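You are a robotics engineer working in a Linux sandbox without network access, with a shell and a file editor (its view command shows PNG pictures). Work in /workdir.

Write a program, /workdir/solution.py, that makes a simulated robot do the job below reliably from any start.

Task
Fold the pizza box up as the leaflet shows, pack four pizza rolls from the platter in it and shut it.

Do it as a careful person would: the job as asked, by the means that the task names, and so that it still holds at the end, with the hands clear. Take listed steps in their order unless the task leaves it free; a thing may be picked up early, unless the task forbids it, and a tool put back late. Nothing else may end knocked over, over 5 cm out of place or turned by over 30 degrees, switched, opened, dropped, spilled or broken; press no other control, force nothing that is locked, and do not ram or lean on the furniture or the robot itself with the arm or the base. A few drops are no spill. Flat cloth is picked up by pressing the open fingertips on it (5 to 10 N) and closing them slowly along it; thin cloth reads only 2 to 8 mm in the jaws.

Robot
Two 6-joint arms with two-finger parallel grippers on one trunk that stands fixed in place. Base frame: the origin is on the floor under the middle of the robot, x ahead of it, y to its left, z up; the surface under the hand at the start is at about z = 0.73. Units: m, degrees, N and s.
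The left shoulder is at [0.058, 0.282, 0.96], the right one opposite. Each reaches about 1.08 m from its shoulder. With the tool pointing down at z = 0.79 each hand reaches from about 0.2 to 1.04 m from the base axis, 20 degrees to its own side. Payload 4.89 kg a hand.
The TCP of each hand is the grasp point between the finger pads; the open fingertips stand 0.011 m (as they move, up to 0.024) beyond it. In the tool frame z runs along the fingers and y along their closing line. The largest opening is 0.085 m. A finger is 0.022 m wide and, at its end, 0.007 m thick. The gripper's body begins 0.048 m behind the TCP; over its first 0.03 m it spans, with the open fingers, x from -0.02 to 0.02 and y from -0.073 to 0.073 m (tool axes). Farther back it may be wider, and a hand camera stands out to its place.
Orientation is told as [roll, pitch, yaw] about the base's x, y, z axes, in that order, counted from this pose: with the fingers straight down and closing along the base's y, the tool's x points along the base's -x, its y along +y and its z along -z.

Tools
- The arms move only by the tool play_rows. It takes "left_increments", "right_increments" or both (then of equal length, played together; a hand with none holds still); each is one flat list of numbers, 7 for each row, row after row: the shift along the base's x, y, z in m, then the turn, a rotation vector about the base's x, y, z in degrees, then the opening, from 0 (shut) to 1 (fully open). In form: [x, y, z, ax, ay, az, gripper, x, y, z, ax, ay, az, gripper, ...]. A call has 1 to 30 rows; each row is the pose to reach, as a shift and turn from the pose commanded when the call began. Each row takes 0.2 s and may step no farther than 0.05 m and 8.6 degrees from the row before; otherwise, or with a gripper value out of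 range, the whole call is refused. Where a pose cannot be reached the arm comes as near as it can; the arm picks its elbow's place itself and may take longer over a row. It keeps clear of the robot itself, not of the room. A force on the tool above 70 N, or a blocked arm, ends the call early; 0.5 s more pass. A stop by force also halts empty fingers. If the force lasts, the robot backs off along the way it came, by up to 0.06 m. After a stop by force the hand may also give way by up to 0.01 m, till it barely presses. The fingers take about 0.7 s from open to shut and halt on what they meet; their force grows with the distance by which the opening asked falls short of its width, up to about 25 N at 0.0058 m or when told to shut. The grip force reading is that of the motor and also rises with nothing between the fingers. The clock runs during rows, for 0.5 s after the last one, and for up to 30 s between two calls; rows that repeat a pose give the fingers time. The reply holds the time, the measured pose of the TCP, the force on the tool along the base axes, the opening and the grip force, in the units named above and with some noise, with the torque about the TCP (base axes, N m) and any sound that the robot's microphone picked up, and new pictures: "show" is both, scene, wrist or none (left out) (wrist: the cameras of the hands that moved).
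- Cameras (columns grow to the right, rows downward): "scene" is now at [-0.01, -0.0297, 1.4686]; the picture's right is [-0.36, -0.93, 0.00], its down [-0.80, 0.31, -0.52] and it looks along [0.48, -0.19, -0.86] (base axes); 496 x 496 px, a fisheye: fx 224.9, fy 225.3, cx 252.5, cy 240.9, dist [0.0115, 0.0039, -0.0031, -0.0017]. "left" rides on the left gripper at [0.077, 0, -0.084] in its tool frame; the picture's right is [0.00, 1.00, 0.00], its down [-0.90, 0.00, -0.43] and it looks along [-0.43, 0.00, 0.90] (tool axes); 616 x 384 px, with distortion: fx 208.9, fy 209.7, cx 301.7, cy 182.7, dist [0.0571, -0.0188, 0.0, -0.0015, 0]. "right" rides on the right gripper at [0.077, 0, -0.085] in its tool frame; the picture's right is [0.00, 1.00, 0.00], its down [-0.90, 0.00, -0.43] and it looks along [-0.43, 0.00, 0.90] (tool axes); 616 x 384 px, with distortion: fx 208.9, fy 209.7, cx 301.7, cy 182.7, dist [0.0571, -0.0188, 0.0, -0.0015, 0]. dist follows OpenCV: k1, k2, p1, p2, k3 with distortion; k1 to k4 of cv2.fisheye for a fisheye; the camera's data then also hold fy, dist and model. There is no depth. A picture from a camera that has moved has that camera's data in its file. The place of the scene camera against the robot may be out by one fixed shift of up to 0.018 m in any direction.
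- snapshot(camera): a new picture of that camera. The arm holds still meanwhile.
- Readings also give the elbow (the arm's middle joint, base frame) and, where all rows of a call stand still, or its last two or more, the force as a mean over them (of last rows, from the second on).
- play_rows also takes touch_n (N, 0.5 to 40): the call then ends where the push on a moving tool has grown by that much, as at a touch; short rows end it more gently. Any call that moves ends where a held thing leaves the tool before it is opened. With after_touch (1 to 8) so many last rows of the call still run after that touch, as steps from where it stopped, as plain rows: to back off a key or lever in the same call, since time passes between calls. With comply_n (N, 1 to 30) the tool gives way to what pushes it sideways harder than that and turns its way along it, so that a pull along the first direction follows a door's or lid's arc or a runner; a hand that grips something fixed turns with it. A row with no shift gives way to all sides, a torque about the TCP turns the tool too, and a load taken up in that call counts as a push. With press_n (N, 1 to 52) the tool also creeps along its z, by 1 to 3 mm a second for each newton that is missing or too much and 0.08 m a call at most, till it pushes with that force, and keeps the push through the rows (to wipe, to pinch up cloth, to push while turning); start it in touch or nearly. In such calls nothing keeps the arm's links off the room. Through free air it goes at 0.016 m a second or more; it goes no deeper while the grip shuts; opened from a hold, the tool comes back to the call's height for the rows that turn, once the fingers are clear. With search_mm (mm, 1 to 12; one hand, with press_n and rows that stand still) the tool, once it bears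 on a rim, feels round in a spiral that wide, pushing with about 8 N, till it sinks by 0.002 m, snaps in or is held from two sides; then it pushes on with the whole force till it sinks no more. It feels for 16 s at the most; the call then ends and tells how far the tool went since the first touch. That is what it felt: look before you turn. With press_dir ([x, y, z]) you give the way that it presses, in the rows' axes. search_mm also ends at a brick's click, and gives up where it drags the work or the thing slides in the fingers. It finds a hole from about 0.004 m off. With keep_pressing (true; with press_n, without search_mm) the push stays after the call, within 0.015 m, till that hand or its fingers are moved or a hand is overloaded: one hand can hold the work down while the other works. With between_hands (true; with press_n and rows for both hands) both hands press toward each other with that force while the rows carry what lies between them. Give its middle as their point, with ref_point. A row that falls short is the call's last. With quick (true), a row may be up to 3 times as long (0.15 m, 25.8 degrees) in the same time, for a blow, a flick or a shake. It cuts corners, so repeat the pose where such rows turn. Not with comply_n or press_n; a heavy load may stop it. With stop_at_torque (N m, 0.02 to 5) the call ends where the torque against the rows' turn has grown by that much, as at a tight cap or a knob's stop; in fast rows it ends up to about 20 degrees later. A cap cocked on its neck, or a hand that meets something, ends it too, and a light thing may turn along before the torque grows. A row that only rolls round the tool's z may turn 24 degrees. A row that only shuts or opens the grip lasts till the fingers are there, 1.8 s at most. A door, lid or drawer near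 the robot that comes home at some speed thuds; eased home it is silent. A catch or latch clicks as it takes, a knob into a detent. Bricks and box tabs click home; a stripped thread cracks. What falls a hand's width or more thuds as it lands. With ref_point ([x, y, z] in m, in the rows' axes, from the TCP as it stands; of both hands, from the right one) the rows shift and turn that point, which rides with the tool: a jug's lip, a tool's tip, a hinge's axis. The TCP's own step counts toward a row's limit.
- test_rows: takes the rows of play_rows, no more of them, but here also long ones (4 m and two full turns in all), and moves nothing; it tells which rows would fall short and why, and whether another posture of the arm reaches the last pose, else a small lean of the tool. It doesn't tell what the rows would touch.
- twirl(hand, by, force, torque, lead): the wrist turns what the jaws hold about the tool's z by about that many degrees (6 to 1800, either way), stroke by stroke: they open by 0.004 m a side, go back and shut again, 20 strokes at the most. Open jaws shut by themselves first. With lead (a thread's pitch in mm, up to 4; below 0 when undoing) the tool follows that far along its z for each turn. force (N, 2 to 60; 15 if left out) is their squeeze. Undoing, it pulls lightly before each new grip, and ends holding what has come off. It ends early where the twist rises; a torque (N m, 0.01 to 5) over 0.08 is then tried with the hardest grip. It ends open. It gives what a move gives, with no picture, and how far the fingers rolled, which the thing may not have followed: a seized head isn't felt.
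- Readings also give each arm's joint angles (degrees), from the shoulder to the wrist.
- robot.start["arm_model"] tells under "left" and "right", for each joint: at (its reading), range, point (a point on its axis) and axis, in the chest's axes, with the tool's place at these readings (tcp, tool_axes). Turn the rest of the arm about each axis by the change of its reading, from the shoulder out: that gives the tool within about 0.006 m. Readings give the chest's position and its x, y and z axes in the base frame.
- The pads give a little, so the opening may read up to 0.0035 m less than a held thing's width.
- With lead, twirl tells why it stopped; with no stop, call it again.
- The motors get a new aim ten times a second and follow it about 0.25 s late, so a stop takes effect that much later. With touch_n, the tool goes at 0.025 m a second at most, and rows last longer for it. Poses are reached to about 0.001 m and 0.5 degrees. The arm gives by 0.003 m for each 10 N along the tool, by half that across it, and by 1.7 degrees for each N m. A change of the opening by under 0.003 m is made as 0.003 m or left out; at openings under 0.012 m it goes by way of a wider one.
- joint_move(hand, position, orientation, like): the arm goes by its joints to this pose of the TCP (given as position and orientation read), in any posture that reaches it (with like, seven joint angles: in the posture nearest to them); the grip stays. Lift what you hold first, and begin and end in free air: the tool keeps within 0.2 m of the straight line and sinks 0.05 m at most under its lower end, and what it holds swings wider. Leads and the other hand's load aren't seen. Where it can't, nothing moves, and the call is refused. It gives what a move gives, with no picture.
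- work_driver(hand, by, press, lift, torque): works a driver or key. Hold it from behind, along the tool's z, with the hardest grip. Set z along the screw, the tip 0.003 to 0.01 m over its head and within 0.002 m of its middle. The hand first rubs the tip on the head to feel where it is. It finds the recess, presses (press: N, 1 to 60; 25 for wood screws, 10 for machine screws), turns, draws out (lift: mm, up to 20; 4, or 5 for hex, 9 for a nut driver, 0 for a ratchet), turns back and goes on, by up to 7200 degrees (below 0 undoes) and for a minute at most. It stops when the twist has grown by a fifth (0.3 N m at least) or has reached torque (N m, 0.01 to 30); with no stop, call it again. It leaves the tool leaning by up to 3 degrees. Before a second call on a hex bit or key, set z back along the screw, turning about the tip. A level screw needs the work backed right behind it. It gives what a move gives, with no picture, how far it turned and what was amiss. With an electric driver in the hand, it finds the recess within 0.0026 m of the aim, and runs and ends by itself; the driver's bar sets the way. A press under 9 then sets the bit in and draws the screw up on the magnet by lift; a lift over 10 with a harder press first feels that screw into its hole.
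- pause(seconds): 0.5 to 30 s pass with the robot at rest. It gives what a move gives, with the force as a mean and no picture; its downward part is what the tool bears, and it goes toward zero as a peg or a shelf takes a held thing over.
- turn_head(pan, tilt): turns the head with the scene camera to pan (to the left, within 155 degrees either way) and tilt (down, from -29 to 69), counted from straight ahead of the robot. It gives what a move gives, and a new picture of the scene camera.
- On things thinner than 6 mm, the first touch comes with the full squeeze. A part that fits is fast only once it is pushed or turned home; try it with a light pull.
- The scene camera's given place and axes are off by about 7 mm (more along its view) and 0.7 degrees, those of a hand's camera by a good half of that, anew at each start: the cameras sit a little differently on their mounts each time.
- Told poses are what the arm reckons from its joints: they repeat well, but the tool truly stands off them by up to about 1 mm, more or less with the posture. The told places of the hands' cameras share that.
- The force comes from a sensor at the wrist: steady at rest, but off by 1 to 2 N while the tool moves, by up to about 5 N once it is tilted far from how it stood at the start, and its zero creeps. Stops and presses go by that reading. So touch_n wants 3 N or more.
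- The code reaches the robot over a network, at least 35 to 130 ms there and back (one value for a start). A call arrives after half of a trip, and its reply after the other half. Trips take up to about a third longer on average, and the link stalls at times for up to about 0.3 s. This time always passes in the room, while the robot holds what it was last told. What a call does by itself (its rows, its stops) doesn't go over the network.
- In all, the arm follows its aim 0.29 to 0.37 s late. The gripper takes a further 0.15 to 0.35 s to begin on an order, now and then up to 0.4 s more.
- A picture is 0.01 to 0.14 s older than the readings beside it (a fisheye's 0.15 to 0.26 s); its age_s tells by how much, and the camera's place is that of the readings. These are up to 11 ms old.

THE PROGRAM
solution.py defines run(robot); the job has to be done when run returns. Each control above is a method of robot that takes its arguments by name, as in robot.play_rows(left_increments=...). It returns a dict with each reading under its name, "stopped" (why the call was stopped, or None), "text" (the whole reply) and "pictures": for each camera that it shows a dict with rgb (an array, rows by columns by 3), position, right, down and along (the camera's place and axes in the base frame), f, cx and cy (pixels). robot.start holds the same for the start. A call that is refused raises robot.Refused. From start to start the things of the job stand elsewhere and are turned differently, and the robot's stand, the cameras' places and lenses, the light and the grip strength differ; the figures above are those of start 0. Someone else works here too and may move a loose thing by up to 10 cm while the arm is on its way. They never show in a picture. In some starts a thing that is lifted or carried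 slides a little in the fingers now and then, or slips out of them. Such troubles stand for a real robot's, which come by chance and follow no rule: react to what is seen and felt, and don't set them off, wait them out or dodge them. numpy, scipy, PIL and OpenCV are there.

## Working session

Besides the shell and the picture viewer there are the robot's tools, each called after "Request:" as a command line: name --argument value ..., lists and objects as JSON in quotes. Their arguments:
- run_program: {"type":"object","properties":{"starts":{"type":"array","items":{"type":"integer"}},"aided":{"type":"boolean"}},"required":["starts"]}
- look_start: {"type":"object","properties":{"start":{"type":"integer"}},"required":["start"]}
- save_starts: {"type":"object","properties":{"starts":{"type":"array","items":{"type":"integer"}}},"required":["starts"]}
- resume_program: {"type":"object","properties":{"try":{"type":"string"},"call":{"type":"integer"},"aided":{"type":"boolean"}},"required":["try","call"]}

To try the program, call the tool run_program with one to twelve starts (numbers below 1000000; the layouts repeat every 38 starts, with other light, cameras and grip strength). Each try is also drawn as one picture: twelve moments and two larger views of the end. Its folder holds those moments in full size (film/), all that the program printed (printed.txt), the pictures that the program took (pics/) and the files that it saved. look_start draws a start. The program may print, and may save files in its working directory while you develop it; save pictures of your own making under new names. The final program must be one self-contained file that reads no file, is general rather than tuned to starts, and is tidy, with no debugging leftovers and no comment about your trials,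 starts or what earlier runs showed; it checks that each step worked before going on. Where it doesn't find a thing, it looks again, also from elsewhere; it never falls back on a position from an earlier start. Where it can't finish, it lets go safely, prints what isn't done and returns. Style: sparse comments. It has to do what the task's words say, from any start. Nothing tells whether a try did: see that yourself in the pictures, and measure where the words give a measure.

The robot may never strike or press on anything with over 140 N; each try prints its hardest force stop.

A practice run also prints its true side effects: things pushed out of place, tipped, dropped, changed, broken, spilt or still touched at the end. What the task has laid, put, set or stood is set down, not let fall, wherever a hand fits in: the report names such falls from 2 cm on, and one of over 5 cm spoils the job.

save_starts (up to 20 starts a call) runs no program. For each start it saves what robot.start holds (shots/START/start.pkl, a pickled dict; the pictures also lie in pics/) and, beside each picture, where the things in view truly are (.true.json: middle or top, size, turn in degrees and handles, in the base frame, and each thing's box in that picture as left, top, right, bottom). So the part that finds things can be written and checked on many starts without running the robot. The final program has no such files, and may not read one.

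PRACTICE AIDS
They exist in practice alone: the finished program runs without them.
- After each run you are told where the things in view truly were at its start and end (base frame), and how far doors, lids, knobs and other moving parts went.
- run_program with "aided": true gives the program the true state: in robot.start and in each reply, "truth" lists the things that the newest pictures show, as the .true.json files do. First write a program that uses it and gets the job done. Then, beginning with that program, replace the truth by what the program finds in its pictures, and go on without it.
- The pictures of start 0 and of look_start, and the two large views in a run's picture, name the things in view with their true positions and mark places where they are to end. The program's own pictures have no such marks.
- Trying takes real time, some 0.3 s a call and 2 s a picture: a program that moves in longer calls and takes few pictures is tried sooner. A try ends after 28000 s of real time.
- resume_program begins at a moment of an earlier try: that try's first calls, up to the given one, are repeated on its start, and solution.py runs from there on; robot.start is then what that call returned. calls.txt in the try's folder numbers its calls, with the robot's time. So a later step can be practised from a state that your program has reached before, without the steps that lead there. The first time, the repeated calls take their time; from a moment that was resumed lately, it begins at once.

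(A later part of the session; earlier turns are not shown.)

```bash
cd /workdir && cat src/a_model.py src/b_vision.py
```

```text
"""Fold a flat pizza box as its leaflet shows, pack four pizza rolls into it and shut it.

The box frame lies on the table under the middle of the base, with y toward the lid. The left hand
works on the front half of the box and the right hand on the back half; one holds while the other folds.
"""
import contextlib
import itertools
import re

import cv2
import numpy as np
from scipy.spatial.transform import Rotation

LEFT, RIGHT = 'left', 'right'
TABLE = 0.73
CARD = 0.003
HALF_X, HALF_Y = 0.0865, 0.0915
WALL = 0.051
EAR_Y = 0.088
LID_X, LID_LENGTH = 0.082, 0.173
LID_END = HALF_Y + WALL + LID_LENGTH
WING, FLAP = 0.043, 0.0425
FRONT_END = 0.1995
ROLL_RADIUS, ROLL_FOOT, ROLL_HEIGHT = 0.027, 0.004, 0.022
SHADE, LIT = 1, 2
X, Y, Z = np.eye(3)


class Setback(Exception):
    """A step did not work out, but may be tried again."""


def sin(degrees):
    return np.sin(np.radians(degrees))


def cos(degrees):
    return np.cos(np.radians(degrees))


def wrap(degrees):
    return (degrees + 180) % 360 - 180


def unit(v):
    return v / (np.linalg.norm(v, axis=-1, keepdims=True) + 1e-12)


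def turn(axis, degrees):
    return Rotation.from_rotvec(np.multiply.outer(np.radians(degrees), axis)).as_matrix()


def grid(*axes):
    return np.stack(np.meshgrid(*axes, indexing='ij'), -1).reshape(-1, len(axes))


def span(reach, step):
    count = int(round(reach / step))
    return np.arange(-count, count + 1) * step


def place(pose, points):
    """Box-frame points in the base frame, for one pose (x, y, yaw) or an array of them."""
    pose, points = np.asarray(pose, float), np.asarray(points, float)
    x, y, yaw = (pose[..., i].reshape(pose.shape[:-1] + (1,) * (points.ndim - 1)) for i in range(3))
    c, s = cos(yaw), sin(yaw)
    u, v, w = points[..., 0], points[..., 1], points[..., 2]
    return np.stack(np.broadcast_arrays(x + c * u - s * v, y + s * u + c * v, TABLE + w), -1)


# ---------------------------------------------------------------- the box

class Panel:
    """A convex piece of card, given where it lies in the flat blank."""

    def __init__(self, parent, hinge, outward, outline):
        self.parent = parent
        self.pivot = np.array([*np.multiply(outward, hinge), CARD / 2])
        self.axis = np.cross([*outward, 0.0], Z)
        outline = np.array(outline, np.float32)
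        corners = outline[cv2.convexHull(outline, returnPoints=False)[:, 0]].astype(float)
        self.corners = np.c_[corners, np.zeros(len(corners))]
        sides = np.roll(self.corners, -1, 0) - self.corners
        normals = np.cross(unit(sides), Z)
        self.normals = np.vstack([normals, Z, -Z])
        self.offsets = np.r_[(normals * self.corners).sum(1), CARD, 0.0]
        self.beyond = self.corners + sides / 2 + normals * 0.001 + Z * CARD / 2
        self.white = np.ones(len(self.normals), bool)
        counts = (np.linalg.norm(sides, axis=1) / 0.006).astype(int)
        side = np.repeat(np.arange(len(sides)), counts)
        along = np.concatenate([(np.arange(n) + 1.0) / (n + 1) for n in counts])
        self.rim = self.corners[side] + sides[side] * along[:, None]
        self.rim_normals = normals[side]
        face = self.corners.mean(0) + grid(span(0.1, 0.008), span(0.1, 0.008), [CARD / 2])
        self.face = face[self.holds(face)]

    def holds(self, points):
        return (points @ self.normals.T <= self.offsets).all(1)


def lay_out_blank():
    def band(near, far, near_half, far_half=None):
        return [(s * half, y) for s in (-1, 1) for half, y in ((near_half, near), (far_half or near_half, far))]

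    def mirrored(points, sx, sy=1):
        return [(sx * x, sy * y) for x, y in points]

    panels = {
        'base': Panel(None, -HALF_Y, (0, -1), band(-HALF_Y, HALF_Y, HALF_X)),
        'front': Panel('base', HALF_Y, (0, -1), band(-HALF_Y, -0.1427, HALF_X, 0.088)),
        'top': Panel('front', 0.1427, (0, -1), band(-0.1427, -0.1495, 0.084)),
        'inner': Panel('top', 0.1495, (0, -1), band(-0.1495, -FRONT_END, 0.084, 0.081)),
        'back': Panel(None, HALF_Y, (0, 1), band(HALF_Y, HALF_Y + WALL, 0.086)),
        'lid': Panel('back', HALF_Y + WALL, (0, 1), band(HALF_Y + WALL, LID_END, LID_X)),
        'flap': Panel('lid', LID_END, (0, 1), band(LID_END, LID_END + FLAP, 0.077, 0.066)),
    }
    side = [(HALF_X, -EAR_Y), (HALF_X + WALL, -EAR_Y), (HALF_X + WALL, EAR_Y), (HALF_X, EAR_Y)]
    wing = [(LID_X, 0.147), (0.093, 0.152), (0.106, 0.163), (0.116, 0.177), (0.125, 0.196), (0.125, 0.292),
            (LID_X, 0.309)]
    tab = [(0.03, -FRONT_END), (0.063, -FRONT_END), (0.062, -0.2025), (0.031, -0.2025)]
    for sx in (-1, 1):
        panels['side', sx] = Panel('base', HALF_X, (sx, 0), mirrored(side, sx))
        panels['wing', sx] = Panel('lid', LID_X, (sx, 0), mirrored(wing, sx))
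        panels['tab', sx] = Panel('inner', FRONT_END, (0, -1), mirrored(tab, sx))
        for sy, end in ((-1, 0.149), (1, 0.1468)):
            ear = [(0.09, EAR_Y), (0.1357, EAR_Y), (0.1357, end - 0.017), (0.126, end), (0.09, end)]
            panels['ear', sx, sy] = Panel(('side', sx), EAR_Y, (0, sy), mirrored(ear, sx, sy))
    for panel in panels.values():
        panel.white[:-2] = np.any([other.holds(panel.beyond) for other in panels.values()], 0)
    return panels


PANELS = lay_out_blank()
SIDES = [('side', sx) for sx in (-1, 1)]
WINGS = [('wing', sx) for sx in (-1, 1)]
EARS = [('ear', sx, sy) for sx in (-1, 1) for sy in (-1, 1)]
LATCHED = {'front': 90.0, 'top': 80.0, 'inner': 99.0, ('side', -1): 89.8, ('side', 1): 89.8,
           ('ear', -1, -1): 90.0, ('ear', 1, -1): 90.0}


def carried_by(name):
    """The panel and all that hangs on it."""
    return [name] + [n for child, panel in PANELS.items() if panel.parent == name for n in carried_by(child)]


class Box:
    """Pose (x, y, yaw) and the fold angle of each panel; base and back wall count from the table."""

    def __init__(self, pose, angles=None):
        self.pose = np.array(pose, float)
        self.angles = dict(angles or dict.fromkeys(PANELS, 0.0))

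    def changed(self, angles):
        return Box(self.pose, {**self.angles, **angles})

    def latched(self):
        return all(self.angles[name] == angle for name, angle in LATCHED.items())

    def springy(self):
        """The panels that have been bent and that nothing holds."""
        held = LATCHED if self.latched() else ()
        return [name for name, angle in self.angles.items() if angle and name not in held]

    def frames(self):
        """Rotation and shift that take each panel from the flat blank to the base frame."""
        frames, flat = {}, (turn(Z, self.pose[2]), np.array([*self.pose[:2], TABLE]))
        for name, panel in PANELS.items():
            rotation, shift = frames.get(panel.parent, flat)
            folded = rotation @ turn(panel.axis, self.angles[name])
            frames[name] = folded, shift + (rotation - folded) @ panel.pivot
        return frames

    def point(self, name, point):
        """Box-frame place of a point of the flat blank that rides on a panel."""
        rotation, shift = Box((0, 0, 0), self.angles).frames()[name]
        return np.asarray(point, float) @ rotation.T + shift - Z * TABLE


def in_box_frame(box, points):
    return (points - box.pose[:2]) @ turn(Z, box.pose[2])[:2, :2]


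def cast(frames, origin, rays):
    """Distance to the card along each ray, and how it looks there: a white face is LIT or in the SHADE."""
    depth, light = np.full(len(rays), np.inf), np.zeros(len(rays), int)
    for name, (rotation, shift) in frames.items():
        panel = PANELS[name]
        normals = panel.normals @ rotation.T
        slope = normals @ rays.T + 1e-12
        reach = (panel.offsets + normals @ (shift - origin))[:, None] / slope
        entries = np.where(slope < 0, reach, -np.inf)
        entry = entries.max(0)
        hit = (entry > 0) & (entry < depth) & (entry < np.where(slope > 0, reach, np.inf).min(0))
        looks = panel.white * np.where(normals[:, 2] > 0.45, LIT, SHADE)
        depth[hit], light[hit] = entry[hit], looks[entries[:, hit].argmax(0)]
    return depth, light


# ---------------------------------------------------------------- seeing

def is_wood(rgb, level):
    r, g, b = np.moveaxis(rgb, -1, 0)
    return (r > 0.3 * level) & (r - b > 0.23 * r) & (g - b > 0.33 * (r - b)) & (g - b < 0.9 * (r - b))


def is_roll(rgb, level):
    r, g, b = np.moveaxis(rgb, -1, 0)
    return (r > 0.15 * level) & (r - b > 0.5 * r) & (g < (0.59 + 0.17 * r / level) * r)


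def is_blue(rgb, level):
    r, g, b = np.moveaxis(rgb, -1, 0)
    return (b > 0.3 * level) & (b - r > 0.17 * b) & (g > r)


class Camera:
    """What has been learnt of a camera: its error of place (m) and turn (degrees), and its colour cast."""

    def __init__(self, name):
        self.name, self.mount, self.tint = name, np.zeros(6), np.ones(3, np.float32)

    def balance(self, picture, box):
        view = View(self, picture)
        card = place(box.pose, grid(span(0.07, 0.01), np.arange(-0.08, 0.3, 0.01), [CARD]))
        rgb = view.sample(view.project(card)[None], view.rgb)[0]
        rgb = rgb[rgb.min(1) > 0.6 * view.level]
        if len(rgb) > 30:
            self.tint = self.tint * np.median(rgb / rgb.mean(1, keepdims=True), 0)


class View:
    """A picture, prepared for finding white card in it."""

    def __init__(self, camera, picture):
        self.name, self.mount, self.picture = camera.name, camera.mount, picture
        self.rgb = cv2.GaussianBlur(picture['rgb'].astype(np.float32), (0, 0), 0.6) / camera.tint
        high, low = self.rgb.max(2), self.rgb.min(2)
        self.level = level = np.percentile(high, 95)
        dark = (high < 0.24 * level).astype(np.uint8)
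        dark = cv2.morphologyEx(dark, cv2.MORPH_OPEN, np.ones((5, 5), np.uint8))
        self.hidden = cv2.dilate(dark, np.ones((7, 7), np.uint8)) > 0
        self.whiteness = np.where(self.hidden, np.nan, low / (high + 0.17 * level)).astype(np.float32)

    def camera(self):
        axes = np.array([self.picture[k] for k in ('right', 'down', 'along')], float).T
        return np.array(self.picture['position']) + axes @ self.mount[:3], axes @ turn(self.mount[3:], 1.0)

    def project(self, points):
        origin, axes = self.camera()
        x, y, z = np.moveaxis((points - origin) @ axes, -1, 0)
        k = self.picture['dist']
        if self.picture['model'] == 'fisheye':
            radius = np.hypot(x, y) + 1e-12
            angle = np.arctan2(radius, z)
            a = angle * angle
            scale = angle * (1 + a * (k[0] + a * (k[1] + a * (k[2] + a * k[3])))) / radius
            x, y = x * scale, y * scale
        else:
            z = np.maximum(z, 1e-4)
            x, y = x / z, y / z
            r = np.minimum(x * x + y * y, 3.6)
            scale = 1 + r * (k[0] + r * (k[1] + r * k[4]))
            x, y = (x * scale + 2 * k[2] * x * y + k[3] * (r + 2 * x * x),
                    y * scale + 2 * k[3] * x * y + k[2] * (r + 2 * y * y))
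        pixels = np.stack([self.picture['cx'] + self.picture['f'] * x, self.picture['cy'] + self.picture['fy'] * y], -1)
        return np.clip(pixels, -1e4, 1e4)

    def sample(self, pixels, image=None):
        """Image values at a 2-d array of pixels; nan outside the picture."""
        image = self.whiteness if image is None else image
        if not pixels.size:
            return np.zeros(pixels.shape[:-1] + image.shape[2:], np.float32)
        return cv2.remap(image, pixels.astype(np.float32), None, cv2.INTER_LINEAR, borderValue=(np.nan,) * 4)


class Outline:
    """The points of a box at which a view should show a white face ending.

    Offsets from them count in pixels, or in 0.8 mm where the card is so near that this is more.
    """

    def __init__(self, view, box, names=PANELS):
        self.view = view
        frames = box.frames()
        origin, _ = view.camera()
        self.names = list(names)
        local, world, tangents, outward, owner = [], [], [], [], []
        for index, name in enumerate(self.names):
            panel, (rotation, shift) = PANELS[name], frames[name]
            rim = panel.rim + Z * CARD * (((origin - shift) @ rotation)[2] > CARD / 2)
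            local.append(rim)
            world.append(rim @ rotation.T + shift)
            tangents.append(np.cross(Z, panel.rim_normals) @ rotation.T)
            outward.append(panel.rim_normals @ rotation.T)
            owner.append(np.full(len(rim), index))
        local, world, tangents, outward, owner = map(np.concatenate, (local, world, tangents, outward, owner))
        distance = np.linalg.norm(world - origin, axis=1)
        rays = (world - origin) / distance[:, None]
        across = unit(np.cross(rays, tangents))
        across *= np.sign((across * outward).sum(1, keepdims=True))
        grain = np.maximum(1, 0.0008 * view.picture['f'] / distance)[:, None]
        offsets = np.array([-2.2, -0.2, 0.5, 1.5, 6.0])[:, None, None] * grain / view.picture['f']
        depth, light = (a.reshape(5, -1) for a in cast(frames, origin, (rays + offsets * across).reshape(-1, 3)))
        inside, outside = light[:2].min(0), light[2:4].max(0)
        keep = (inside > outside) & (depth[1] > distance - 0.005) & ((outside == 0) | (depth[3] > distance + 0.004))
        self.local, self.owner, self.world = local[keep], owner[keep], world[keep]
        self.across, self.free = across[keep], (outside + light[4])[keep] == 0
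        self.certainty = np.where(inside - outside == LIT, 1.0, 0.35)[keep]
        self.pixels = view.project(self.world)
        along = unit(view.project(self.world + tangents[keep] * 1e-4) - self.pixels)
        self.normals = along[:, ::-1] * [1, -1]
        beside = view.project(self.world + self.across * 1e-4) - self.pixels
        self.normals *= np.sign((self.normals * beside).sum(1, keepdims=True)) * grain[keep]

    def moved(self, frames):
        """How far along their normals the points lie elsewhere with these frames."""
        rotations = np.array([frames[name][0] for name in self.names])[self.owner]
        shifts = np.array([frames[name][1] for name in self.names])[self.owner]
        world = np.einsum('nij,nj->ni', rotations, self.local) + shifts
        return ((self.view.project(world) - self.pixels) * self.normals).sum(1) / ((self.normals ** 2).sum(1) + 1e-9)

    def match(self, reach):
        """Offset to the best step from white within reach; nan where there is none."""
        steps = span(reach + 2.0, 0.5)
        pixels = self.pixels[:, None] + steps[:, None] * self.normals[:, None]
        beside = 1.2 * self.normals[:, None, ::-1] * [1, -1]
        profile = sum(self.view.sample(pixels + s * beside) for s in (-1, 0, 1)) / 3
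        self.seen = np.isfinite(profile[:, np.abs(steps) <= 2]).all(1)
        drop = np.nan_to_num(profile[:, :-6] - profile[:, 6:] + profile[:, 1:-5] - profile[:, 5:-1]) / 2
        steps = steps[3:-3]
        before, middle, after = drop[:, :-2], drop[:, 1:-1], drop[:, 2:]
        peaks = (middle >= before) & (middle > after) & (middle > 0.07) & (profile[:, :-8] > 0.42)
        merit = np.where(peaks, np.minimum(middle, 0.2) * (1 - 0.5 * np.abs(steps[1:-1]) / reach), 0)
        best = (np.arange(len(drop)), merit.argmax(1))
        fine = 0.25 * (before - after)[best] / np.minimum((before - 2 * middle + after)[best], -1e-6)
        return np.where(self.seen & (merit[best] > 0), steps[1:-1][best[1]] + fine, np.nan)


def agreement(views, box, names=PANELS, tolerance=1.2):
    """How many outline points of the named panels are confirmed, and how many are in sight."""
    found = seen = 0
    for view in views:
        outline = Outline(view, box, names)
        confirmed = np.abs(outline.match(tolerance + 1)) < tolerance
        found += confirmed.sum()
        seen += np.maximum(confirmed, outline.seen * outline.certainty).sum()
    return int(found), int(seen)


def fit(views, box, free=(), reaches=(10, 6, 4, 2.5, 2), moves=True, mounts=()):
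    """The box with its pose, its free angles and the given camera mounts adjusted to the edges seen."""
    free = list(free)
    start = np.concatenate([box.pose, [box.angles[name] for name in free], *mounts])
    steps = np.array([1e-4, 1e-4, 0.05] + [0.1] * len(free) + ([1e-4] * 3 + [0.03] * 3) * len(mounts))
    doubt = np.array(([0.01, 0.01, 3.0] if moves else [1e-4, 1e-4, 0.03]) + [6.0] * len(free)
                     + ([0.002] * 3 + [0.2] * 3) * len(mounts))
    start[3 + len(free):] = 0
    values = np.concatenate([start[:3 + len(free)], *mounts])

    def apply(v):
        for i, mount in enumerate(mounts):
            mount[:] = v[3 + len(free) + 6 * i:][:6]
        return Box(v[:3], {**box.angles, **dict(zip(free, v[3:]))})

    for reach in reaches:
        outlines = [Outline(view, apply(values)) for view in views]
        offsets = np.concatenate([outline.match(reach) for outline in outlines])
        columns = []
        for change in np.diag(steps):
            frames = apply(values + change).frames()
            columns.append(np.concatenate([outline.moved(frames) for outline in outlines]))
        good = np.isfinite(offsets)
        slopes, offsets = (np.array(columns).T / steps)[good], offsets[good]
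        change = np.zeros(len(values))
        for scale in np.geomspace(reach, max(0.5, reach / 6), 6):
            weights = 0.5 / (1 + ((offsets - slopes @ change) / scale) ** 2) ** 2
            normal = slopes.T @ (slopes * weights[:, None]) + np.diag(doubt ** -2)
            change = np.linalg.solve(normal, slopes.T @ (weights * offsets) + (start - values) / doubt ** 2)
        values = values + change
    return apply(values)


def sweep(views, box, poses, width):
    """Contrast of the box's silhouette, taken width (m) to either side, at each of many poses."""
    total = np.zeros(len(poses))
    for view in views:
        outline = Outline(view, box)
        chosen = np.flatnonzero(outline.free)
        chosen = chosen[::len(chosen) // 70 + 1]
        rotation = turn(Z, box.pose[2])
        points = (outline.world[chosen] - place(box.pose, [0, 0, 0])) @ rotation
        across = outline.across[chosen] @ rotation * width
        for part in np.array_split(np.arange(len(poses)), len(poses) // 4000 + 1):
            inside, outside = (view.sample(view.project(place(poses[part], points + s * across))) for s in (-1, 1))
            contrast = np.clip(inside - outside, -0.2, 0.2) - 0.05 - 0.5 * np.maximum(0, 0.55 - inside)
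            total[part] += np.nansum(contrast, 1)
    return total


def search(views, box, reach, yaw_reach):
    """The best pose for the box within reach (m) and yaw_reach (degrees) of where it is supposed."""
    poses = box.pose + grid(span(reach, 0.02), span(reach, 0.02), span(yaw_reach, 8))
    scores = sweep(views, box, poses, 0.014)
    results = []
    for _ in range(4):
        pose = poses[scores.argmax()]
        near = pose + grid(span(0.018, 0.006), span(0.018, 0.006), span(8, 2))
        near_scores = sweep(views, Box(pose, box.angles), near, 0.006)
        results.append((near_scores.max(), near[near_scores.argmax()]))
        alike = (np.abs(poses[:, :2] - pose[:2]).max(1) < 0.03) & (np.abs(wrap(poses[:, 2] - pose[2])) < 12)
        scores[alike] = -np.inf
    return Box(max(results, key=lambda result: result[0])[1], box.angles)


def likely_folds(name):
    """The states in which a panel that was worked on may have been left."""
    if name == 'front':
        lying = [(0, top, 4) for top in range(0, 105, 5)] + [(0, 0, inner) for inner in range(0, 105, 5)]
        raised = [(front, top, inner) for front in range(15, 70, 5)
                  for top, inner in ((35, 4), (46, 4), (50, 22), (59, 40), (50, 52))]
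        return [LATCHED] + [dict(zip(('front', 'top', 'inner'), angles)) for angles in lying + raised]
    if name == 'back':
        ajar = [(back, lid) for lid in (0, 9, 18, 30, 45) for back in np.arange(0, 92, 2.5)]
        return [{'base': 0, 'back': back, 'lid': lid} for back, lid in ajar + [(90, a) for a in range(51, 91, 3)]]
    if name == 'base':
        return [{name: angle} for angle in np.arange(0, 16, 1.5)]
    return [{name: angle} for angle in range(-24 if name in EARS else 0, 124 if name == 'flap' else 104, 4)]


def cover(view, box, names):
    """White minus wood where the named panels would be the only card in sight."""
    frames, origin = box.frames(), view.camera()[0]
    points = np.vstack([PANELS[name].face @ frames[name][0].T + frames[name][1] for name in names])
    normals = np.vstack([np.tile(frames[name][0][:, 2], (len(PANELS[name].face), 1)) for name in names])
    rays, pixels = unit(points - origin), view.project(points)[None]
    alone = np.isinf(cast({name: frame for name, frame in frames.items() if name not in names}, origin, rays)[0])
    evidence = 1.0 * (view.sample(pixels)[0] > 0.6) - is_wood(view.sample(pixels, view.rgb)[0], view.level)
    return (evidence * np.abs((rays * normals).sum(1)))[alone].sum()


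def scan(views, box, name):
    """The box with the state of one panel that the views bear out best."""
    def merit(angles):
        candidate, names = box.changed(angles), carried_by(name)
        found, seen = agreement(views, candidate, names, tolerance=2.5)
        change = sum(abs(angle - box.angles[n]) for n, angle in angles.items())
        if name in SIDES + EARS:
            return found - 0.25 * seen - 0.15 * change + sum(cover(view, candidate, names) for view in views)
        return found - 0.4 * seen - 0.05 * change

    return box.changed(max([{}] + likely_folds(name), key=merit))


def track(views, box, unsure=(), tolerance=2.0):
    """The box as the views show it, with the unsure panels looked for afresh; None if they do not confirm it."""
    best, best_merit = None, 0
    for reach in (0, 0.12):
        guess = search(views, box, reach, 32) if reach else box
        guess = fit(views, guess, reaches=np.array([6, 2]) + tolerance)
        for name in PANELS:
            if name in unsure:
                guess = scan(views, guess, name)
        guess = fit(views, guess, guess.springy(), reaches=np.array([4, 2, 0.5, 0]) + tolerance)
        found, seen = agreement(views, guess, tolerance=tolerance)
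        if found > 30 and found - 0.5 * seen > best_merit:
            best, best_merit = guess, found - 0.5 * seen + 5
        if found > max(30, 0.8 * seen):
            break
    return best
```

```bash
cd /workdir && cat src/c_plan.py src/d_hands.py
```

```text
# ---------------------------------------------------------------- tool poses and reach

class Pose:
    """Place and axes of a TCP in the base frame, with the opening of the jaws."""

    def __init__(self, position, axes, gap):
        self.position, self.axes, self.gap = np.asarray(position, float), axes, gap

    def shifted(self, by):
        return Pose(self.position + by, self.axes, self.gap)

    def opened(self, gap):
        return Pose(self.position, self.axes, gap)

    def tip(self):
        return self.position + self.axes[:, 2] * finger_length(self.gap)


def finger_length(gap):
    """How far the fingertips stand beyond the TCP; they swing forward as the jaws shut."""
    return np.sqrt(0.0567 ** 2 - (gap / 2 - 0.0055) ** 2) - 0.0325


def tool(camera, toward=(0, 0), lean=0.0):
    """Axes of a tool that points down, its camera on the side given by an angle, its top leaning toward (x, y)."""
    return turn(np.cross(Z, [*toward, 0.0]), lean) @ turn(Z, camera) @ np.diag([1.0, -1.0, -1.0])


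class Arm:
    """Kinematics of an elbow-up arm, enough to tell how comfortably it reaches a pose."""

    def __init__(self, start, hand):
        model = start['arm_model'][hand]
        points, axes = np.array(model['point']), np.array(model['axis'])
        self.base = points[0] + start['chest position']
        self.offset = (points[0] - points[5]) @ axes[1]
        self.wrist = np.linalg.norm(points[6] - points[5]) / np.sqrt(2)
        self.hand = (model['tcp'] - points[5]) @ np.array(model['tool_axes'])[2]
        self.length = sum(np.linalg.norm(np.cross(points[j] - points[i], axes[1])) for i, j in ((1, 3), (3, 4)))

    def posture(self, position, axes):
        """Distance from shoulder to wrist, and the roll of the last joint."""
        along = axes[..., 2]
        centre = position - self.hand * along - self.base
        radius = np.maximum(np.hypot(centre[..., 0], centre[..., 1]), abs(self.offset))
        heading = np.arctan2(centre[..., 1], centre[..., 0]) + np.arcsin(self.offset / radius)
        ahead = np.stack([np.cos(heading), np.sin(heading), 0 * heading], -1)
        link = unit(np.cross(along, np.cross(Z, ahead)))
        wrist = centre - self.wrist * link
        roll = np.degrees(np.arctan2((link * axes[..., 1]).sum(-1), -(link * axes[..., 0]).sum(-1)))
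        return np.hypot((wrist * ahead).sum(-1), wrist[..., 2]), roll

    def margin(self, position, axes):
        """How far (m) the arm is from its full stretch, from the trunk and from the stop of its wrist."""
        stretch, roll = self.posture(position, axes)
        radius = np.linalg.norm((position - self.hand * axes[..., 2] - self.base)[..., :2], axis=-1)
        limits = self.length - 0.004 - stretch, radius - 0.295, position[..., 0] - 0.26, (170 - np.abs(roll)) / 300
        return np.min(np.broadcast_arrays(*limits), 0)


# ---------------------------------------------------------------- where to work

def patches(mask, least):
    """The convex hulls of the sizeable patches of a mask."""
    mask = cv2.morphologyEx(mask.astype(np.uint8), cv2.MORPH_OPEN, np.ones((3, 3), np.uint8))
    contours = cv2.findContours(mask, cv2.RETR_EXTERNAL, cv2.CHAIN_APPROX_SIMPLE)[0]
    return [cv2.convexHull(c) for c in contours if cv2.contourArea(c) >= least]


def best_rectangle(gains):
    """Corners of the rectangle round the middle of a map that gathers the most gain."""
    size = len(gains)
    middle, best = size // 2, (-np.inf, None)
    for angle in np.arange(0, 90, 1.0):
        warp = cv2.getRotationMatrix2D((middle, middle), angle, 1)
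        turned = cv2.warpAffine(gains, warp, (size, size), borderValue=-1)
        limits = [(middle - 20, middle + 20)] * 2
        for axis in (0, 1, 0, 1):
            sums = np.cumsum(np.take(turned, range(*limits[1 - axis]), 1 - axis).sum(1 - axis))
            limits[axis] = sums[:middle].argmin(), middle + sums[middle:].argmax()
        gain = turned[slice(*limits[0]), slice(*limits[1])].sum()
        if gain > best[0]:
            corners = np.array([(limits[1][i], limits[0][j], 1) for i, j in ((0, 0), (0, 1), (1, 1), (1, 0))])
            best = gain, corners @ cv2.invertAffineTransform(warp).T
    return np.int32(np.rint(best[1]))


class Ground:
    """Maps of the distance to the table's edge, to the platter and to the leaflet."""

    CELL, SIZE = 0.005, 300

    def __init__(self, views, box):
        self.corner = box.pose[:2] - self.CELL * self.SIZE / 2
        cells = grid(np.arange(self.SIZE), np.arange(self.SIZE)).reshape(self.SIZE, self.SIZE, 2)[..., ::-1]
        points = np.dstack([self.corner + cells * self.CELL, np.full(cells.shape[:2], TABLE)])
        wood, blue, pale, card, light = np.zeros((5, self.SIZE, self.SIZE), bool)
        for view in views:
            pixels, origin = view.project(points), view.camera()[0]
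            rgb = view.sample(pixels, view.rgb)
            wood |= is_wood(rgb, view.level)
            light |= rgb.max(2) > 0.5 * view.level
            if view.name != 'scene':
                hit = np.isfinite(cast(box.frames(), origin, unit(points - origin).reshape(-1, 3))[0])
                hit = cv2.dilate(hit.reshape(wood.shape).astype(np.uint8), np.ones((5, 5), np.uint8)) > 0
                blue |= is_blue(rgb, view.level)
                pale |= (view.sample(pixels) > 0.55) & ~hit
                card |= hit
        gains = np.select([wood, card, light | blue], [1.0, 0.5, -0.1], -1.0)
        gains *= np.exp(-((points[..., :2] - place(box.pose, [0, 0.07, 0])[:2]) ** 2).sum(2) / 0.4 ** 2)
        table = self.filled([best_rectangle(gains.astype(np.float32))])
        inland = cv2.erode(table, np.ones((5, 5), np.uint8)) > 0
        platter = self.filled(sorted(patches(blue & inland, 100), key=cv2.contourArea)[-1:])
        leaflet = self.filled(patches(pale & ~wood & inland & (platter == 0), 100))
        self.table = self.distance(table) - self.distance(1 - table)
        self.platter = self.distance(1 - platter) - self.distance(platter)
        self.leaflet = self.distance(1 - leaflet) - self.distance(leaflet)

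    def filled(self, hulls):
        mask = np.zeros((self.SIZE, self.SIZE), np.uint8)
        for hull in hulls:
            cv2.fillConvexPoly(mask, hull, 1)
        return mask

    def distance(self, mask):
        return np.minimum(cv2.distanceTransform(mask, cv2.DIST_L2, 5) * self.CELL, 1.0)

    def at(self, field, points):
        cells = np.clip(np.rint((points[..., :2] - self.corner) / self.CELL), 0, self.SIZE - 1).astype(int)
        return field[cells[..., 1], cells[..., 0]]


CAMERA_SIDE = {LEFT: -90, RIGHT: 90}
WORKING_POSES = [
    (LEFT, (0, -0.185, 0), tool(0, (0, -1), 25)),
    (LEFT, (0, -0.075, 0.06), tool(0, (0, -1), 40)),
    (LEFT, (-0.095, -0.12, 0.02), tool(-90, (0, -1), 5)),
    (LEFT, (0.095, -0.12, 0.02), tool(-90, (0, -1), 5)),
    (LEFT, (0, 0.18, 0), tool(-90, (0, -1), 20)),
    (LEFT, (0.1, -0.04, 0.1), tool(-90, (1, 0), 37)),
    (RIGHT, (-0.125, 0.045, 0.01), tool(90, (-1, 0), 30)),
    (RIGHT, (0.125, 0.045, 0.01), tool(90, (1, 0), 30)),
    (RIGHT, (0.11, 0.245, 0.01), tool(90, (1, 0), 30)),
    (RIGHT, (0, 0.345, 0.01), tool(0, (0, 1), 30)),
    (RIGHT, (-0.1, -0.04, 0.1), tool(90, (-1, 0), 37)),
]
BORNE = np.array([(-0.1, -0.1, 0), (0.1, -0.1, 0), (-0.1, 0.1, 0), (0.1, 0.1, 0), (0, -0.19, 0),
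                  (-0.07, 0.25, 0), (0.07, 0.25, 0), (0, 0.285, 0)])
BLANK_RIM = np.concatenate([PANELS[name].corners for name in ['inner', 'flap'] + EARS + WINGS]
                           + [[(sx * (HALF_X + WALL), y, 0) for sx in (-1, 1) for y in (-0.05, 0, 0.05)]])
FINGER_ROOM = np.array([(0, -0.235, 0), (-0.17, 0.045, 0), (0.17, 0.045, 0), (0, 0.39, 0)])
WRIST_ROOM = np.array([(-0.26, y, 0) for y in (-0.06, 0.045, 0.14, 0.25)] + [(-0.2, -0.2, 0), (0, -0.3, 0)])


def shortfall(values, wanted):
    return (np.maximum(0, wanted - values) ** 2).sum(-1)


def awkwardness(poses, ground, arms):
    """How badly each pose of the box lacks reach, table under it or room around it (m squared)."""
    yaws, around = turn(Z, poses[:, 2]), place(poses, np.vstack([BLANK_RIM, FINGER_ROOM]))
    margins = np.stack([arms[hand].margin(place(poses, np.array(tip) - 0.02 * axes[:, 2]), yaws @ axes)
                        for hand, tip, axes in WORKING_POSES], -1)
    return (4 * shortfall(margins, 0.015) + 0.1 * shortfall(margins, 0.05)
            + shortfall(ground.at(ground.table, place(poses, BORNE)), 0.015)
            + 0.01 * shortfall(ground.at(ground.table, place(poses, BLANK_RIM)), 0.0)
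            + 2 * shortfall(ground.at(ground.platter, around), 0.02)
            + 2 * shortfall(ground.at(ground.leaflet, around), 0.04)
            + shortfall(ground.at(ground.leaflet, place(poses, WRIST_ROOM)), 0.0)
            + 0.02 * shortfall(ground.at(ground.leaflet, place(poses, WRIST_ROOM)), 0.04))


def choose_workplace(box, ground, arms):
    """The best pose to which the box can be slid straight, and how much better it is than the present one."""
    yaws = box.pose[2] + wrap(np.arange(140, 193, 4) - box.pose[2])
    poses = grid(box.pose[0] + span(0.32, 0.01), box.pose[1] + span(0.32, 0.01), yaws)
    effort = 2e-4 * (np.linalg.norm((poses - box.pose) * [1, 1, 0.004], axis=1))
    costs = awkwardness(poses, ground, arms) + effort
    obstacles = np.minimum(ground.platter, ground.leaflet)
    room = np.minimum(ground.at(obstacles, place(box.pose, BLANK_RIM)) - 0.004, 0.012)
    for best in np.argsort(costs):
        way = np.linspace(box.pose, poses[best], 12)
        if (ground.at(obstacles, place(way, BLANK_RIM)) >= room).all():
            return poses[best], awkwardness(box.pose[None], ground, arms)[0] - costs[best]


# ---------------------------------------------------------------- moving

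HANDS = (LEFT, RIGHT)
OPEN = 0.085
FAST, STEADY, SLOW = 0.045, 0.012, 0.006
ROWS_PER_CALL = 30


class Hands:
    """Plays paths of poses on the two arms and keeps the last reading."""

    def __init__(self, robot):
        self.robot, self.reading = robot, robot.start
        self.arms = {hand: Arm(robot.start, hand) for hand in HANDS}
        self.aim = {hand: self.measured(hand) for hand in HANDS}

    def measured(self, hand):
        axes = Rotation.from_euler('xyz', self.reading[hand + '_orientation'], degrees=True).as_matrix() @ tool(180)
        return Pose(self.reading[hand + '_position'], axes, min(OPEN, self.reading[hand + '_finger_gap']))

    def force(self, hand):
        return np.array(self.reading[hand + '_wrist_force'])

    def sync(self, hand):
        self.aim[hand] = self.measured(hand).opened(self.aim[hand].gap)

    def wait(self, seconds):
        self.reading = self.robot.pause(seconds=seconds)

    def rows(self, paths, step):
        """The paths cut into rows, each a dict of poses that the hands reach together."""
        rows, last = [], {hand: self.aim[hand] for hand in paths}
        for index in range(max(map(len, paths.values()))):
            goal = {hand: path[min(index, len(path) - 1)] for hand, path in paths.items()}
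            shifts = {hand: goal[hand].position - last[hand].position for hand in paths}
            turns = {hand: Rotation.from_matrix(goal[hand].axes @ last[hand].axes.T).as_rotvec(True) for hand in paths}
            count = int(max(max(np.linalg.norm(shifts[h]) / step, np.linalg.norm(turns[h]) / 8) for h in paths)) + 1
            for part in np.arange(1, count + 1) / count:
                rows.append({hand: Pose(last[hand].position + part * shifts[hand],
                                        turn(turns[hand], part) @ last[hand].axes, goal[hand].gap) for hand in paths})
            last = goal
        return rows

    def move(self, paths, step=FAST, rest=0, **options):
        """Follow the paths. Returns False if a touch that was asked for ended the move."""
        rows = self.rows(paths, step)
        rows += rows[-1:] * rest
        while rows:
            batch, increments = rows[:ROWS_PER_CALL], {}
            for hand in paths:
                aim = self.aim[hand]
                increments[hand + '_increments'] = [float(value) for row in batch for value in (
                    *(row[hand].position - aim.position),
                    *Rotation.from_matrix(row[hand].axes @ aim.axes.T).as_rotvec(True), row[hand].gap / OPEN)]
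            self.reading = self.robot.play_rows(**increments, **options)
            self.aim.update(batch[-1])
            rows = rows[len(batch):]
            stopped, short = self.reading['stopped'], 'short by' in self.reading['text']
            if not stopped and not short:
                continue
            row = re.search(r'in row (\d+)', stopped or '')
            done = min(int(row[1]), len(batch)) if row else len(batch)
            self.aim.update(batch[done - 1])
            for hand in paths:
                self.sync(hand)
            if short:
                raise Setback('a hand cannot reach its place')
            if 'held thing' in stopped:
                # also reported when card springs off a finger, so the caller judges by what it sees and feels
                rows = batch[min(done, len(batch) - 1):] + rows if done < len(batch) or rows else []
                rows = rows and self.rows({hand: [row[hand] for row in rows] for hand in paths}, max(step, STEADY))
            elif 'touch_n' in options and 'limit' not in stopped:
                return False
            else:
                raise Setback('a hand was stopped: ' + stopped)
        return True

    def grip(self, hand, gap):
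        self.move({hand: [self.aim[hand].opened(gap)]}, rest=3)

    def halfway(self, hand, start, goal):
        """A pose between two others, by way of which the wrist rolls without meeting its stop."""
        arm, middle = self.arms[hand], (start.position + goal.position) / 2
        rolls = [arm.posture(pose.position, pose.axes)[1] for pose in (start, goal)]
        if abs(rolls[1] - rolls[0]) > 150:
            return Pose(middle, tool(arm.posture(middle, tool(0))[1] - np.mean(rolls)), goal.gap)
        half = Rotation.from_matrix(goal.axes @ start.axes.T).as_rotvec(True) / 2
        return Pose(middle, turn(half, 1.0) @ start.axes, goal.gap)

    def travel(self, goals, clearance):
        """Up to the clearance, across and down; ends at rest with the aims checked against the readings."""
        def path(hand):
            start, end = (pose.shifted(Z * max(0, TABLE + clearance - pose.tip()[2]))
                          for pose in (self.aim[hand], goals[hand]))
            return [start, self.halfway(hand, start, end), end, goals[hand]]

        self.move({hand: path(hand) for hand in goals}, rest=1)
        for hand in goals:
            self.sync(hand)

    def back_off(self, distances):
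        """Draw hands back along their fingers."""
        for hand in distances:
            self.sync(hand)
        self.move({hand: [self.aim[hand].shifted(-by * self.aim[hand].axes[:, 2])] for hand, by in distances.items()},
                  0.02, rest=1)
```

```bash
cd /workdir && cat src/e_bench.py src/f_setup.py
```

```text
# ---------------------------------------------------------------- working on the box

HOVER, ABOVE_LID, ABOVE_LEAFLET = 0.12, 0.27, 0.31
FINGER_HALF = 0.011
HOLD_FORCE, SIDE_STIFFNESS = 40, 2400
END = {LEFT: -1, RIGHT: 1}
OTHER = {LEFT: RIGHT, RIGHT: LEFT}


def fingertip(box, point, axes, gap, pad=0 * X, edge=0 * X):
    """The pose that puts the fingertips at a box-frame point; pad picks a finger and edge a corner, by direction."""
    spot = [FINGER_HALF * np.sign(axes[:, 0] @ edge), gap / 2 * np.sign(axes[:, 1] @ pad), finger_length(gap)]
    return Pose(place(box.pose, point - axes @ spot), turn(Z, box.pose[2]) @ axes, gap)


class Crease:
    """Poses of a hand whose jaws close across a crease that lies on the table."""

    def __init__(self, box, camera, outward, point):
        self.box, self.camera, self.outward, self.origin = box, camera, outward, np.array([*point, 0.0])

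    def pose(self, lean, out, up, gap=0.05, pad=1):
        axes = tool(self.camera, self.outward[:2], lean)
        return fingertip(self.box, self.origin + out * self.outward + up * Z, axes, gap, pad * self.outward)

    def behind(self, angle, radius, lean):
        """The tip of the outer pad against the outer face of a panel that stands at this angle."""
        half = CARD / 2
        return self.pose(lean, radius * cos(angle) + half * sin(angle), half + radius * sin(angle) - half * cos(angle))


class Bench:
    """The hands, the cameras and what is known of the box."""

    def __init__(self, robot):
        self.robot, self.hands = robot, Hands(robot)
        self.cameras = {name: Camera(name) for name in ('scene', *HANDS)}
        self.box = self.ground = self.holder = None
        self.unsure, self.tolerance, self.attempt = set(), 5.0, 0

    def view(self, name):
        return View(self.cameras[name], self.robot.snapshot(camera=name)['pictures'][name])

    def look(self, views=None):
        """Find the box afresh, and the panels that are being worked on; returns how far it has moved."""
        box = track(views or [self.view(hand) for hand in HANDS], self.box, self.unsure, self.tolerance)
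        if box is None:
            raise Setback('the box is not seen clearly')
        moved = np.abs(place(box.pose, BORNE) - place(self.box.pose, BORNE)).max()
        self.box = box
        return moved

    def angle(self, name):
        return self.box.angles[name]

    def expect(self, angles):
        self.box = self.box.changed(angles)
        self.unsure |= set(angles) - {'top', 'inner', 'lid'}

    def lookout(self, hand, y=None, height=HOVER):
        """A pose over the hand's own end of the box, from which its camera sees along the box."""
        y = END[hand] * 0.11 if y is None else y
        return fingertip(self.box, (0, y, height), tool(CAMERA_SIDE[hand], (0, END[hand]), 10), 0.05)

    def clearance(self):
        """A height at which the fingertips pass over all of the box."""
        return max(HOVER, 0.03 + max(self.box.point(name, PANELS[name].corners)[:, 2].max() for name in PANELS))

    def travel(self, goals):
        self.hands.travel(goals, self.clearance())

    def hold(self, hand, y, worker_y=None, worker=True):
        """Press the box on the table with one hand, which keeps pressing while the other works."""
        if self.holder == (hand, y):
            return
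        self.let_go()

        def pose(height):
            return fingertip(self.box, (0, y, height), tool(CAMERA_SIDE[hand], (0, END[hand]), 20), 0.04)

        worker_y = y - END[hand] * 0.17 if worker_y is None else worker_y
        for _ in range(3):
            aside = {OTHER[hand]: self.lookout(OTHER[hand], worker_y, self.clearance())} if worker else {}
            self.travel({hand: pose(0.09), **aside})
            if self.look() < 0.01:
                break
        self.hands.move({hand: [pose(0.06), pose(0.0115)]}, STEADY)
        self.holder = hand, y
        if y > HALF_Y:
            # the creased back wall tips the base up a little while the lid is held flat
            self.box = self.box.changed({'back': 0, 'lid': 0})
            self.expect({'base': 5})
        self.press(0 * X)
        if self.hands.force(hand)[2] < 0.5 * HOLD_FORCE or worker and self.look() > 0.012:
            raise Setback('the box is not held down')

    def press(self, shift):
        hand = self.holder[0]
        self.hands.move({hand: [self.hands.aim[hand].shifted(shift)]}, rest=2,
                        press_n=HOLD_FORCE, press_dir=[0, 0, -1], keep_pressing=True)

    def brace(self, outward):
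        """Load the holding hand against a push that is to come, which the table alone would not bear."""
        excess = (self.hands.force(self.holder[0]) + 6.5 * outward) * [1, 1, 0]
        self.press(np.clip(excess / SIDE_STIFFNESS, -0.007, 0.007))

    def let_go(self):
        if self.holder:
            hand, self.holder = self.holder[0], None
            self.hands.sync(hand)
            self.hands.move({hand: [self.hands.aim[hand].shifted(0.04 * Z)]}, STEADY, rest=1)
            self.hands.sync(hand)
            if self.angle('base'):
                self.box = self.box.changed({'base': 0, 'back': 5})
                self.unsure.discard('base')

    def prise(self, hand, crease, length, push=13.5, top=50, follow=0.5, ease=0.0):
        """Lift a flat panel: press a pad against its cut edge, swing it up and let it spring back."""
        hands, beside = self.hands, length + 0.007
        outward = turn(Z, self.box.pose[2]) @ crease.outward
        self.travel({hand: crease.pose(4, beside, 0.065)})
        self.brace(outward)
        hands.move({hand: [crease.pose(4, beside, 0.007)]}, STEADY, rest=1)
        idle = hands.force(hand)
        probe = crease.pose(4, beside, -0.0025)
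        hands.move({hand: [probe]}, SLOW, rest=1)
        floor = 0.0
        if hands.force(hand)[2] - idle[2] > 2:
            floor = hands.measured(hand).position[2] - probe.position[2] - 0.0021
        if floor > 0.0025:
            raise Setback('a finger landed on the card instead of beside it')
        radius, low = length - 0.006, floor - 0.0012
        hands.move({hand: [crease.pose(4, beside, low), crease.pose(4, radius, low)]}, 0.003, rest=1)
        felt = (hands.force(hand) - idle) @ outward
        if felt < 3:
            raise Setback('the finger missed the edge of the card')
        radius -= np.clip((push + self.attempt - felt) / 1700, -0.002, 0.005)
        angles = np.arange(0, top + 1, 5)
        swing = [crease.pose(4 + follow * a, r * cos(a), np.interp(a, [0, 15], [low, floor]) + (r + 0.002) * sin(a))
                 for a, r in zip(angles, radius + np.interp(angles, [10, 30], [0, ease]))]
        hands.move({hand: swing[:1] * 2 + swing}, STEADY, rest=1)
        lifted = (hands.force(hand) - idle) @ outward > 3
        hands.move({hand: [crease.pose(4 + follow * top, length + 0.008, 0.75 * length * sin(top) + 0.006)]}, STEADY)
        if not lifted:
            raise Setback('the card slipped off the finger')

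    def bend(self, hand, crease, length, start, end, dwell, least_lean=5):
        """Get the outer finger under a raised panel, carry it round and keep it there while the crease sets."""
        angles = np.linspace(max(20, start - 15), end, 14)
        leans = np.clip(90 - angles, least_lean, 33)
        out, up = length * cos(start) + 0.007, np.clip(length * sin(start) - 0.012, 0.0055, 0.028)
        if self.hands.aim[hand].tip()[2] > TABLE + 0.09:
            self.travel({hand: crease.pose(leans[0], out, 0.07)})
        path = [crease.pose(leans[0], out, up)] + [crease.behind(a, length - 0.014, k) for a, k in zip(angles, leans)]
        self.hands.move({hand: path}, STEADY, rest=1)
        self.hands.wait(dwell)

    def fold(self, hand, name, crease, length, end, dwell, also=()):
        """Fold a panel well past its place, so that it stays up when it springs back."""
        start = self.angle(name)
        self.unsure.add(name)
        if start < 9:
            self.prise(hand, crease, length)
            start = 13
        self.expect({name: 0.55 * end, **dict(also)})
        self.bend(hand, crease, length, start, end, dwell)
        out = length * cos(0.42 * end) + 0.006
        back = [crease.behind(a, length - 0.014, 5) for a in np.linspace(end, 0.5 * end, 5)]
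        self.hands.move({hand: back + [crease.pose(5, out, 0.036), crease.pose(5, out, 0.08)]}, 0.03)
        self.inspect(hand, crease.origin[1] + 0.03)

    def inspect(self, hand, y):
        self.travel({hand: self.lookout(hand, y)})
        self.look()

    def withdraw(self):
        """Open both hands and take them clear above the box, the one that holds it last."""
        hands = self.hands
        for hand in sorted(HANDS, key=lambda hand: bool(self.holder) and hand == self.holder[0]):
            with contextlib.suppress(Setback):
                if self.holder and hand == self.holder[0]:
                    self.let_go()
                hands.sync(hand)
                if hands.aim[hand].gap < 0.06:
                    hands.grip(hand, min(OPEN, max(0.04, hands.measured(hand).gap + 0.012)))
                hands.back_off({hand: 0.06})
        with contextlib.suppress(Setback):
            hands.travel({hand: self.lookout(hand, END[hand] * 0.13 + 0.05, ABOVE_LID) for hand in HANDS}, ABOVE_LID)


# ---------------------------------------------------------------- finding and placing the blank

def find_blank(bench):
    """Search the table for the flat blank, with the hands and the head moved if it is not seen at first."""
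    hands, pictures = bench.hands, bench.robot.start['pictures']
    for ahead, aside, pan in ((0.5, 0.2, 0), (0.65, 0.15, -25), (0.55, 0.35, 25), (None, None, None)):
        views = {name: View(bench.cameras[name], picture) for name, picture in pictures.items()}
        close = [views[hand] for hand in HANDS]
        box = fit(close, search(views.values(), Box((0.64, 0.02, 0)), 0.44, 176))
        found, seen = agreement(close, box, tolerance=3)
        if found > max(50, 0.55 * seen):
            bench.box = box
            for name, picture in pictures.items():
                bench.cameras[name].balance(picture, box)
            return
        if ahead:
            goals = {hand: Pose((ahead, -END[hand] * aside, TABLE + 0.36), tool(180), OPEN) for hand in HANDS}
            hands.travel(goals, ABOVE_LEAFLET)
            bench.robot.turn_head(pan=pan, tilt=55)
            pictures = {name: bench.view(name).picture for name in bench.cameras}
    raise Setback('the blank is not found')


def survey(bench):
    """Map the table, the platter and the leaflet from high above the blank."""
    goals = {}
    for hand, y in ((LEFT, -0.2), (RIGHT, 0.2)):
        pose = fingertip(bench.box, (0.03, y, ABOVE_LEAFLET), tool(0), OPEN)
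        offset = (pose.position - bench.hands.arms[hand].base) * [1, 1, 0]
        distance = np.linalg.norm(offset)
        goals[hand] = pose.shifted(offset * (np.clip(distance, 0.42, 0.8) / distance - 1))
    bench.hands.travel(goals, ABOVE_LEAFLET)
    views = [bench.view(name) for name in bench.cameras]
    box = track(views[1:], bench.box, (), 4)
    if box is None:
        find_blank(bench)
        raise Setback('the blank was lost from sight')
    bench.box = box
    bench.ground = Ground(views, box)


def astride(hand, sx, pose, play):
    """The fingertips on the table, one on either side of the outer corner of an ear."""
    sy, gap = END[hand], 0.037
    corner = np.abs(PANELS['ear', sx, sy].corners).max(0)[:2] + play + (FINGER_HALF - gap / 2) / np.sqrt(2)
    return fingertip(Box(pose), (*corner * (sx, sy), 0.0005), tool(45 * sx * sy), gap)


def slide_to_workplace(bench):
    """Slide the blank, held between two opposite corners, to where both hands reach all round it."""
    hands, ground = bench.hands, bench.ground

    def cage(sx, way, play, height=0.0):
        return {hand: [astride(hand, -END[hand] * sx, pose, play).shifted(height * Z) for pose in way] for hand in HANDS}

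    def feasible(sx, way):
        """How many poses of the way the hands can follow, and the room they have."""
        margins = [[hands.arms[hand].margin(pose.position, pose.axes) for pose in path]
                   for height in (0, HOVER) for hand, path in cage(sx, way, 0.009, height).items()]
        tips = np.array([pose.position for path in cage(sx, way, 0.02).values() for pose in path])
        room = min(ground.at(ground.leaflet, tips).min() - 0.02, ground.at(ground.platter, tips).min(), np.min(margins))
        return np.cumprod(np.min(margins, 0) > -0.003).sum(), room

    for _ in range(4):
        goal, gain = choose_workplace(bench.box, ground, hands.arms)
        if gain < 0.015 ** 2 or np.abs(place(goal, BORNE) - place(bench.box.pose, BORNE)).max() < 0.012:
            return
        way = np.linspace(bench.box.pose, goal, 16)
        sx = max((1, -1), key=lambda sx: feasible(sx, way))
        way = way[:max(2, feasible(sx, way)[0])]
        hands.travel({hand: path[0] for hand, path in cage(sx, way[:1], 0.009, 0.1).items()}, HOVER)
        if bench.look() > 0.015:
            continue
        way, bench.box = np.linspace(bench.box.pose, way[-1], 10), Box(way[-1])
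        hands.move(cage(sx, way[:1], 0.009, 0.02), 0.03)
        hands.move(cage(sx, way[:1], 0.009), SLOW, rest=1)
        hands.move(cage(sx, way, 0.0015), STEADY, rest=1)
        hands.move(cage(sx, way[-1:], 0.009, HOVER), 0.03, rest=1)
        bench.look()
    raise Setback('the blank does not come to a place within reach')


def calibrate(bench):
    """Learn how the hand cameras sit on their mounts from several views of the flat blank."""
    views, box = [], bench.box
    for camera, height, left_y, right_y in ((0, 0.16, -0.08, 0.2), (0, 0.05, -0.1, 0.25),
                                            (90, 0.13, -0.1, 0.22), (90, 0.05, -0.04, 0.12)):
        bench.hands.travel({hand: fingertip(box, (0, y, height), tool(END[hand] * camera), OPEN)
                            for hand, y in ((LEFT, left_y), (RIGHT, right_y))}, 0.05)
        views += [bench.view(hand) for hand in HANDS]
    mounts = [bench.cameras[hand].mount for hand in HANDS]
    box = fit(views, box, reaches=(14, 10, 6, 4, 2.5, 2, 2), mounts=mounts)
    if any(found < 0.6 * seen for found, seen in (agreement([view], box) for view in views)):
        for mount in mounts:
            mount[:] = 0
        raise Setback('the views of the blank do not agree')
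    bench.box, bench.tolerance = box, 2.0


def set_up(bench):
    if bench.box is None:
        find_blank(bench)
    survey(bench)
    slide_to_workplace(bench)
    calibrate(bench)
```

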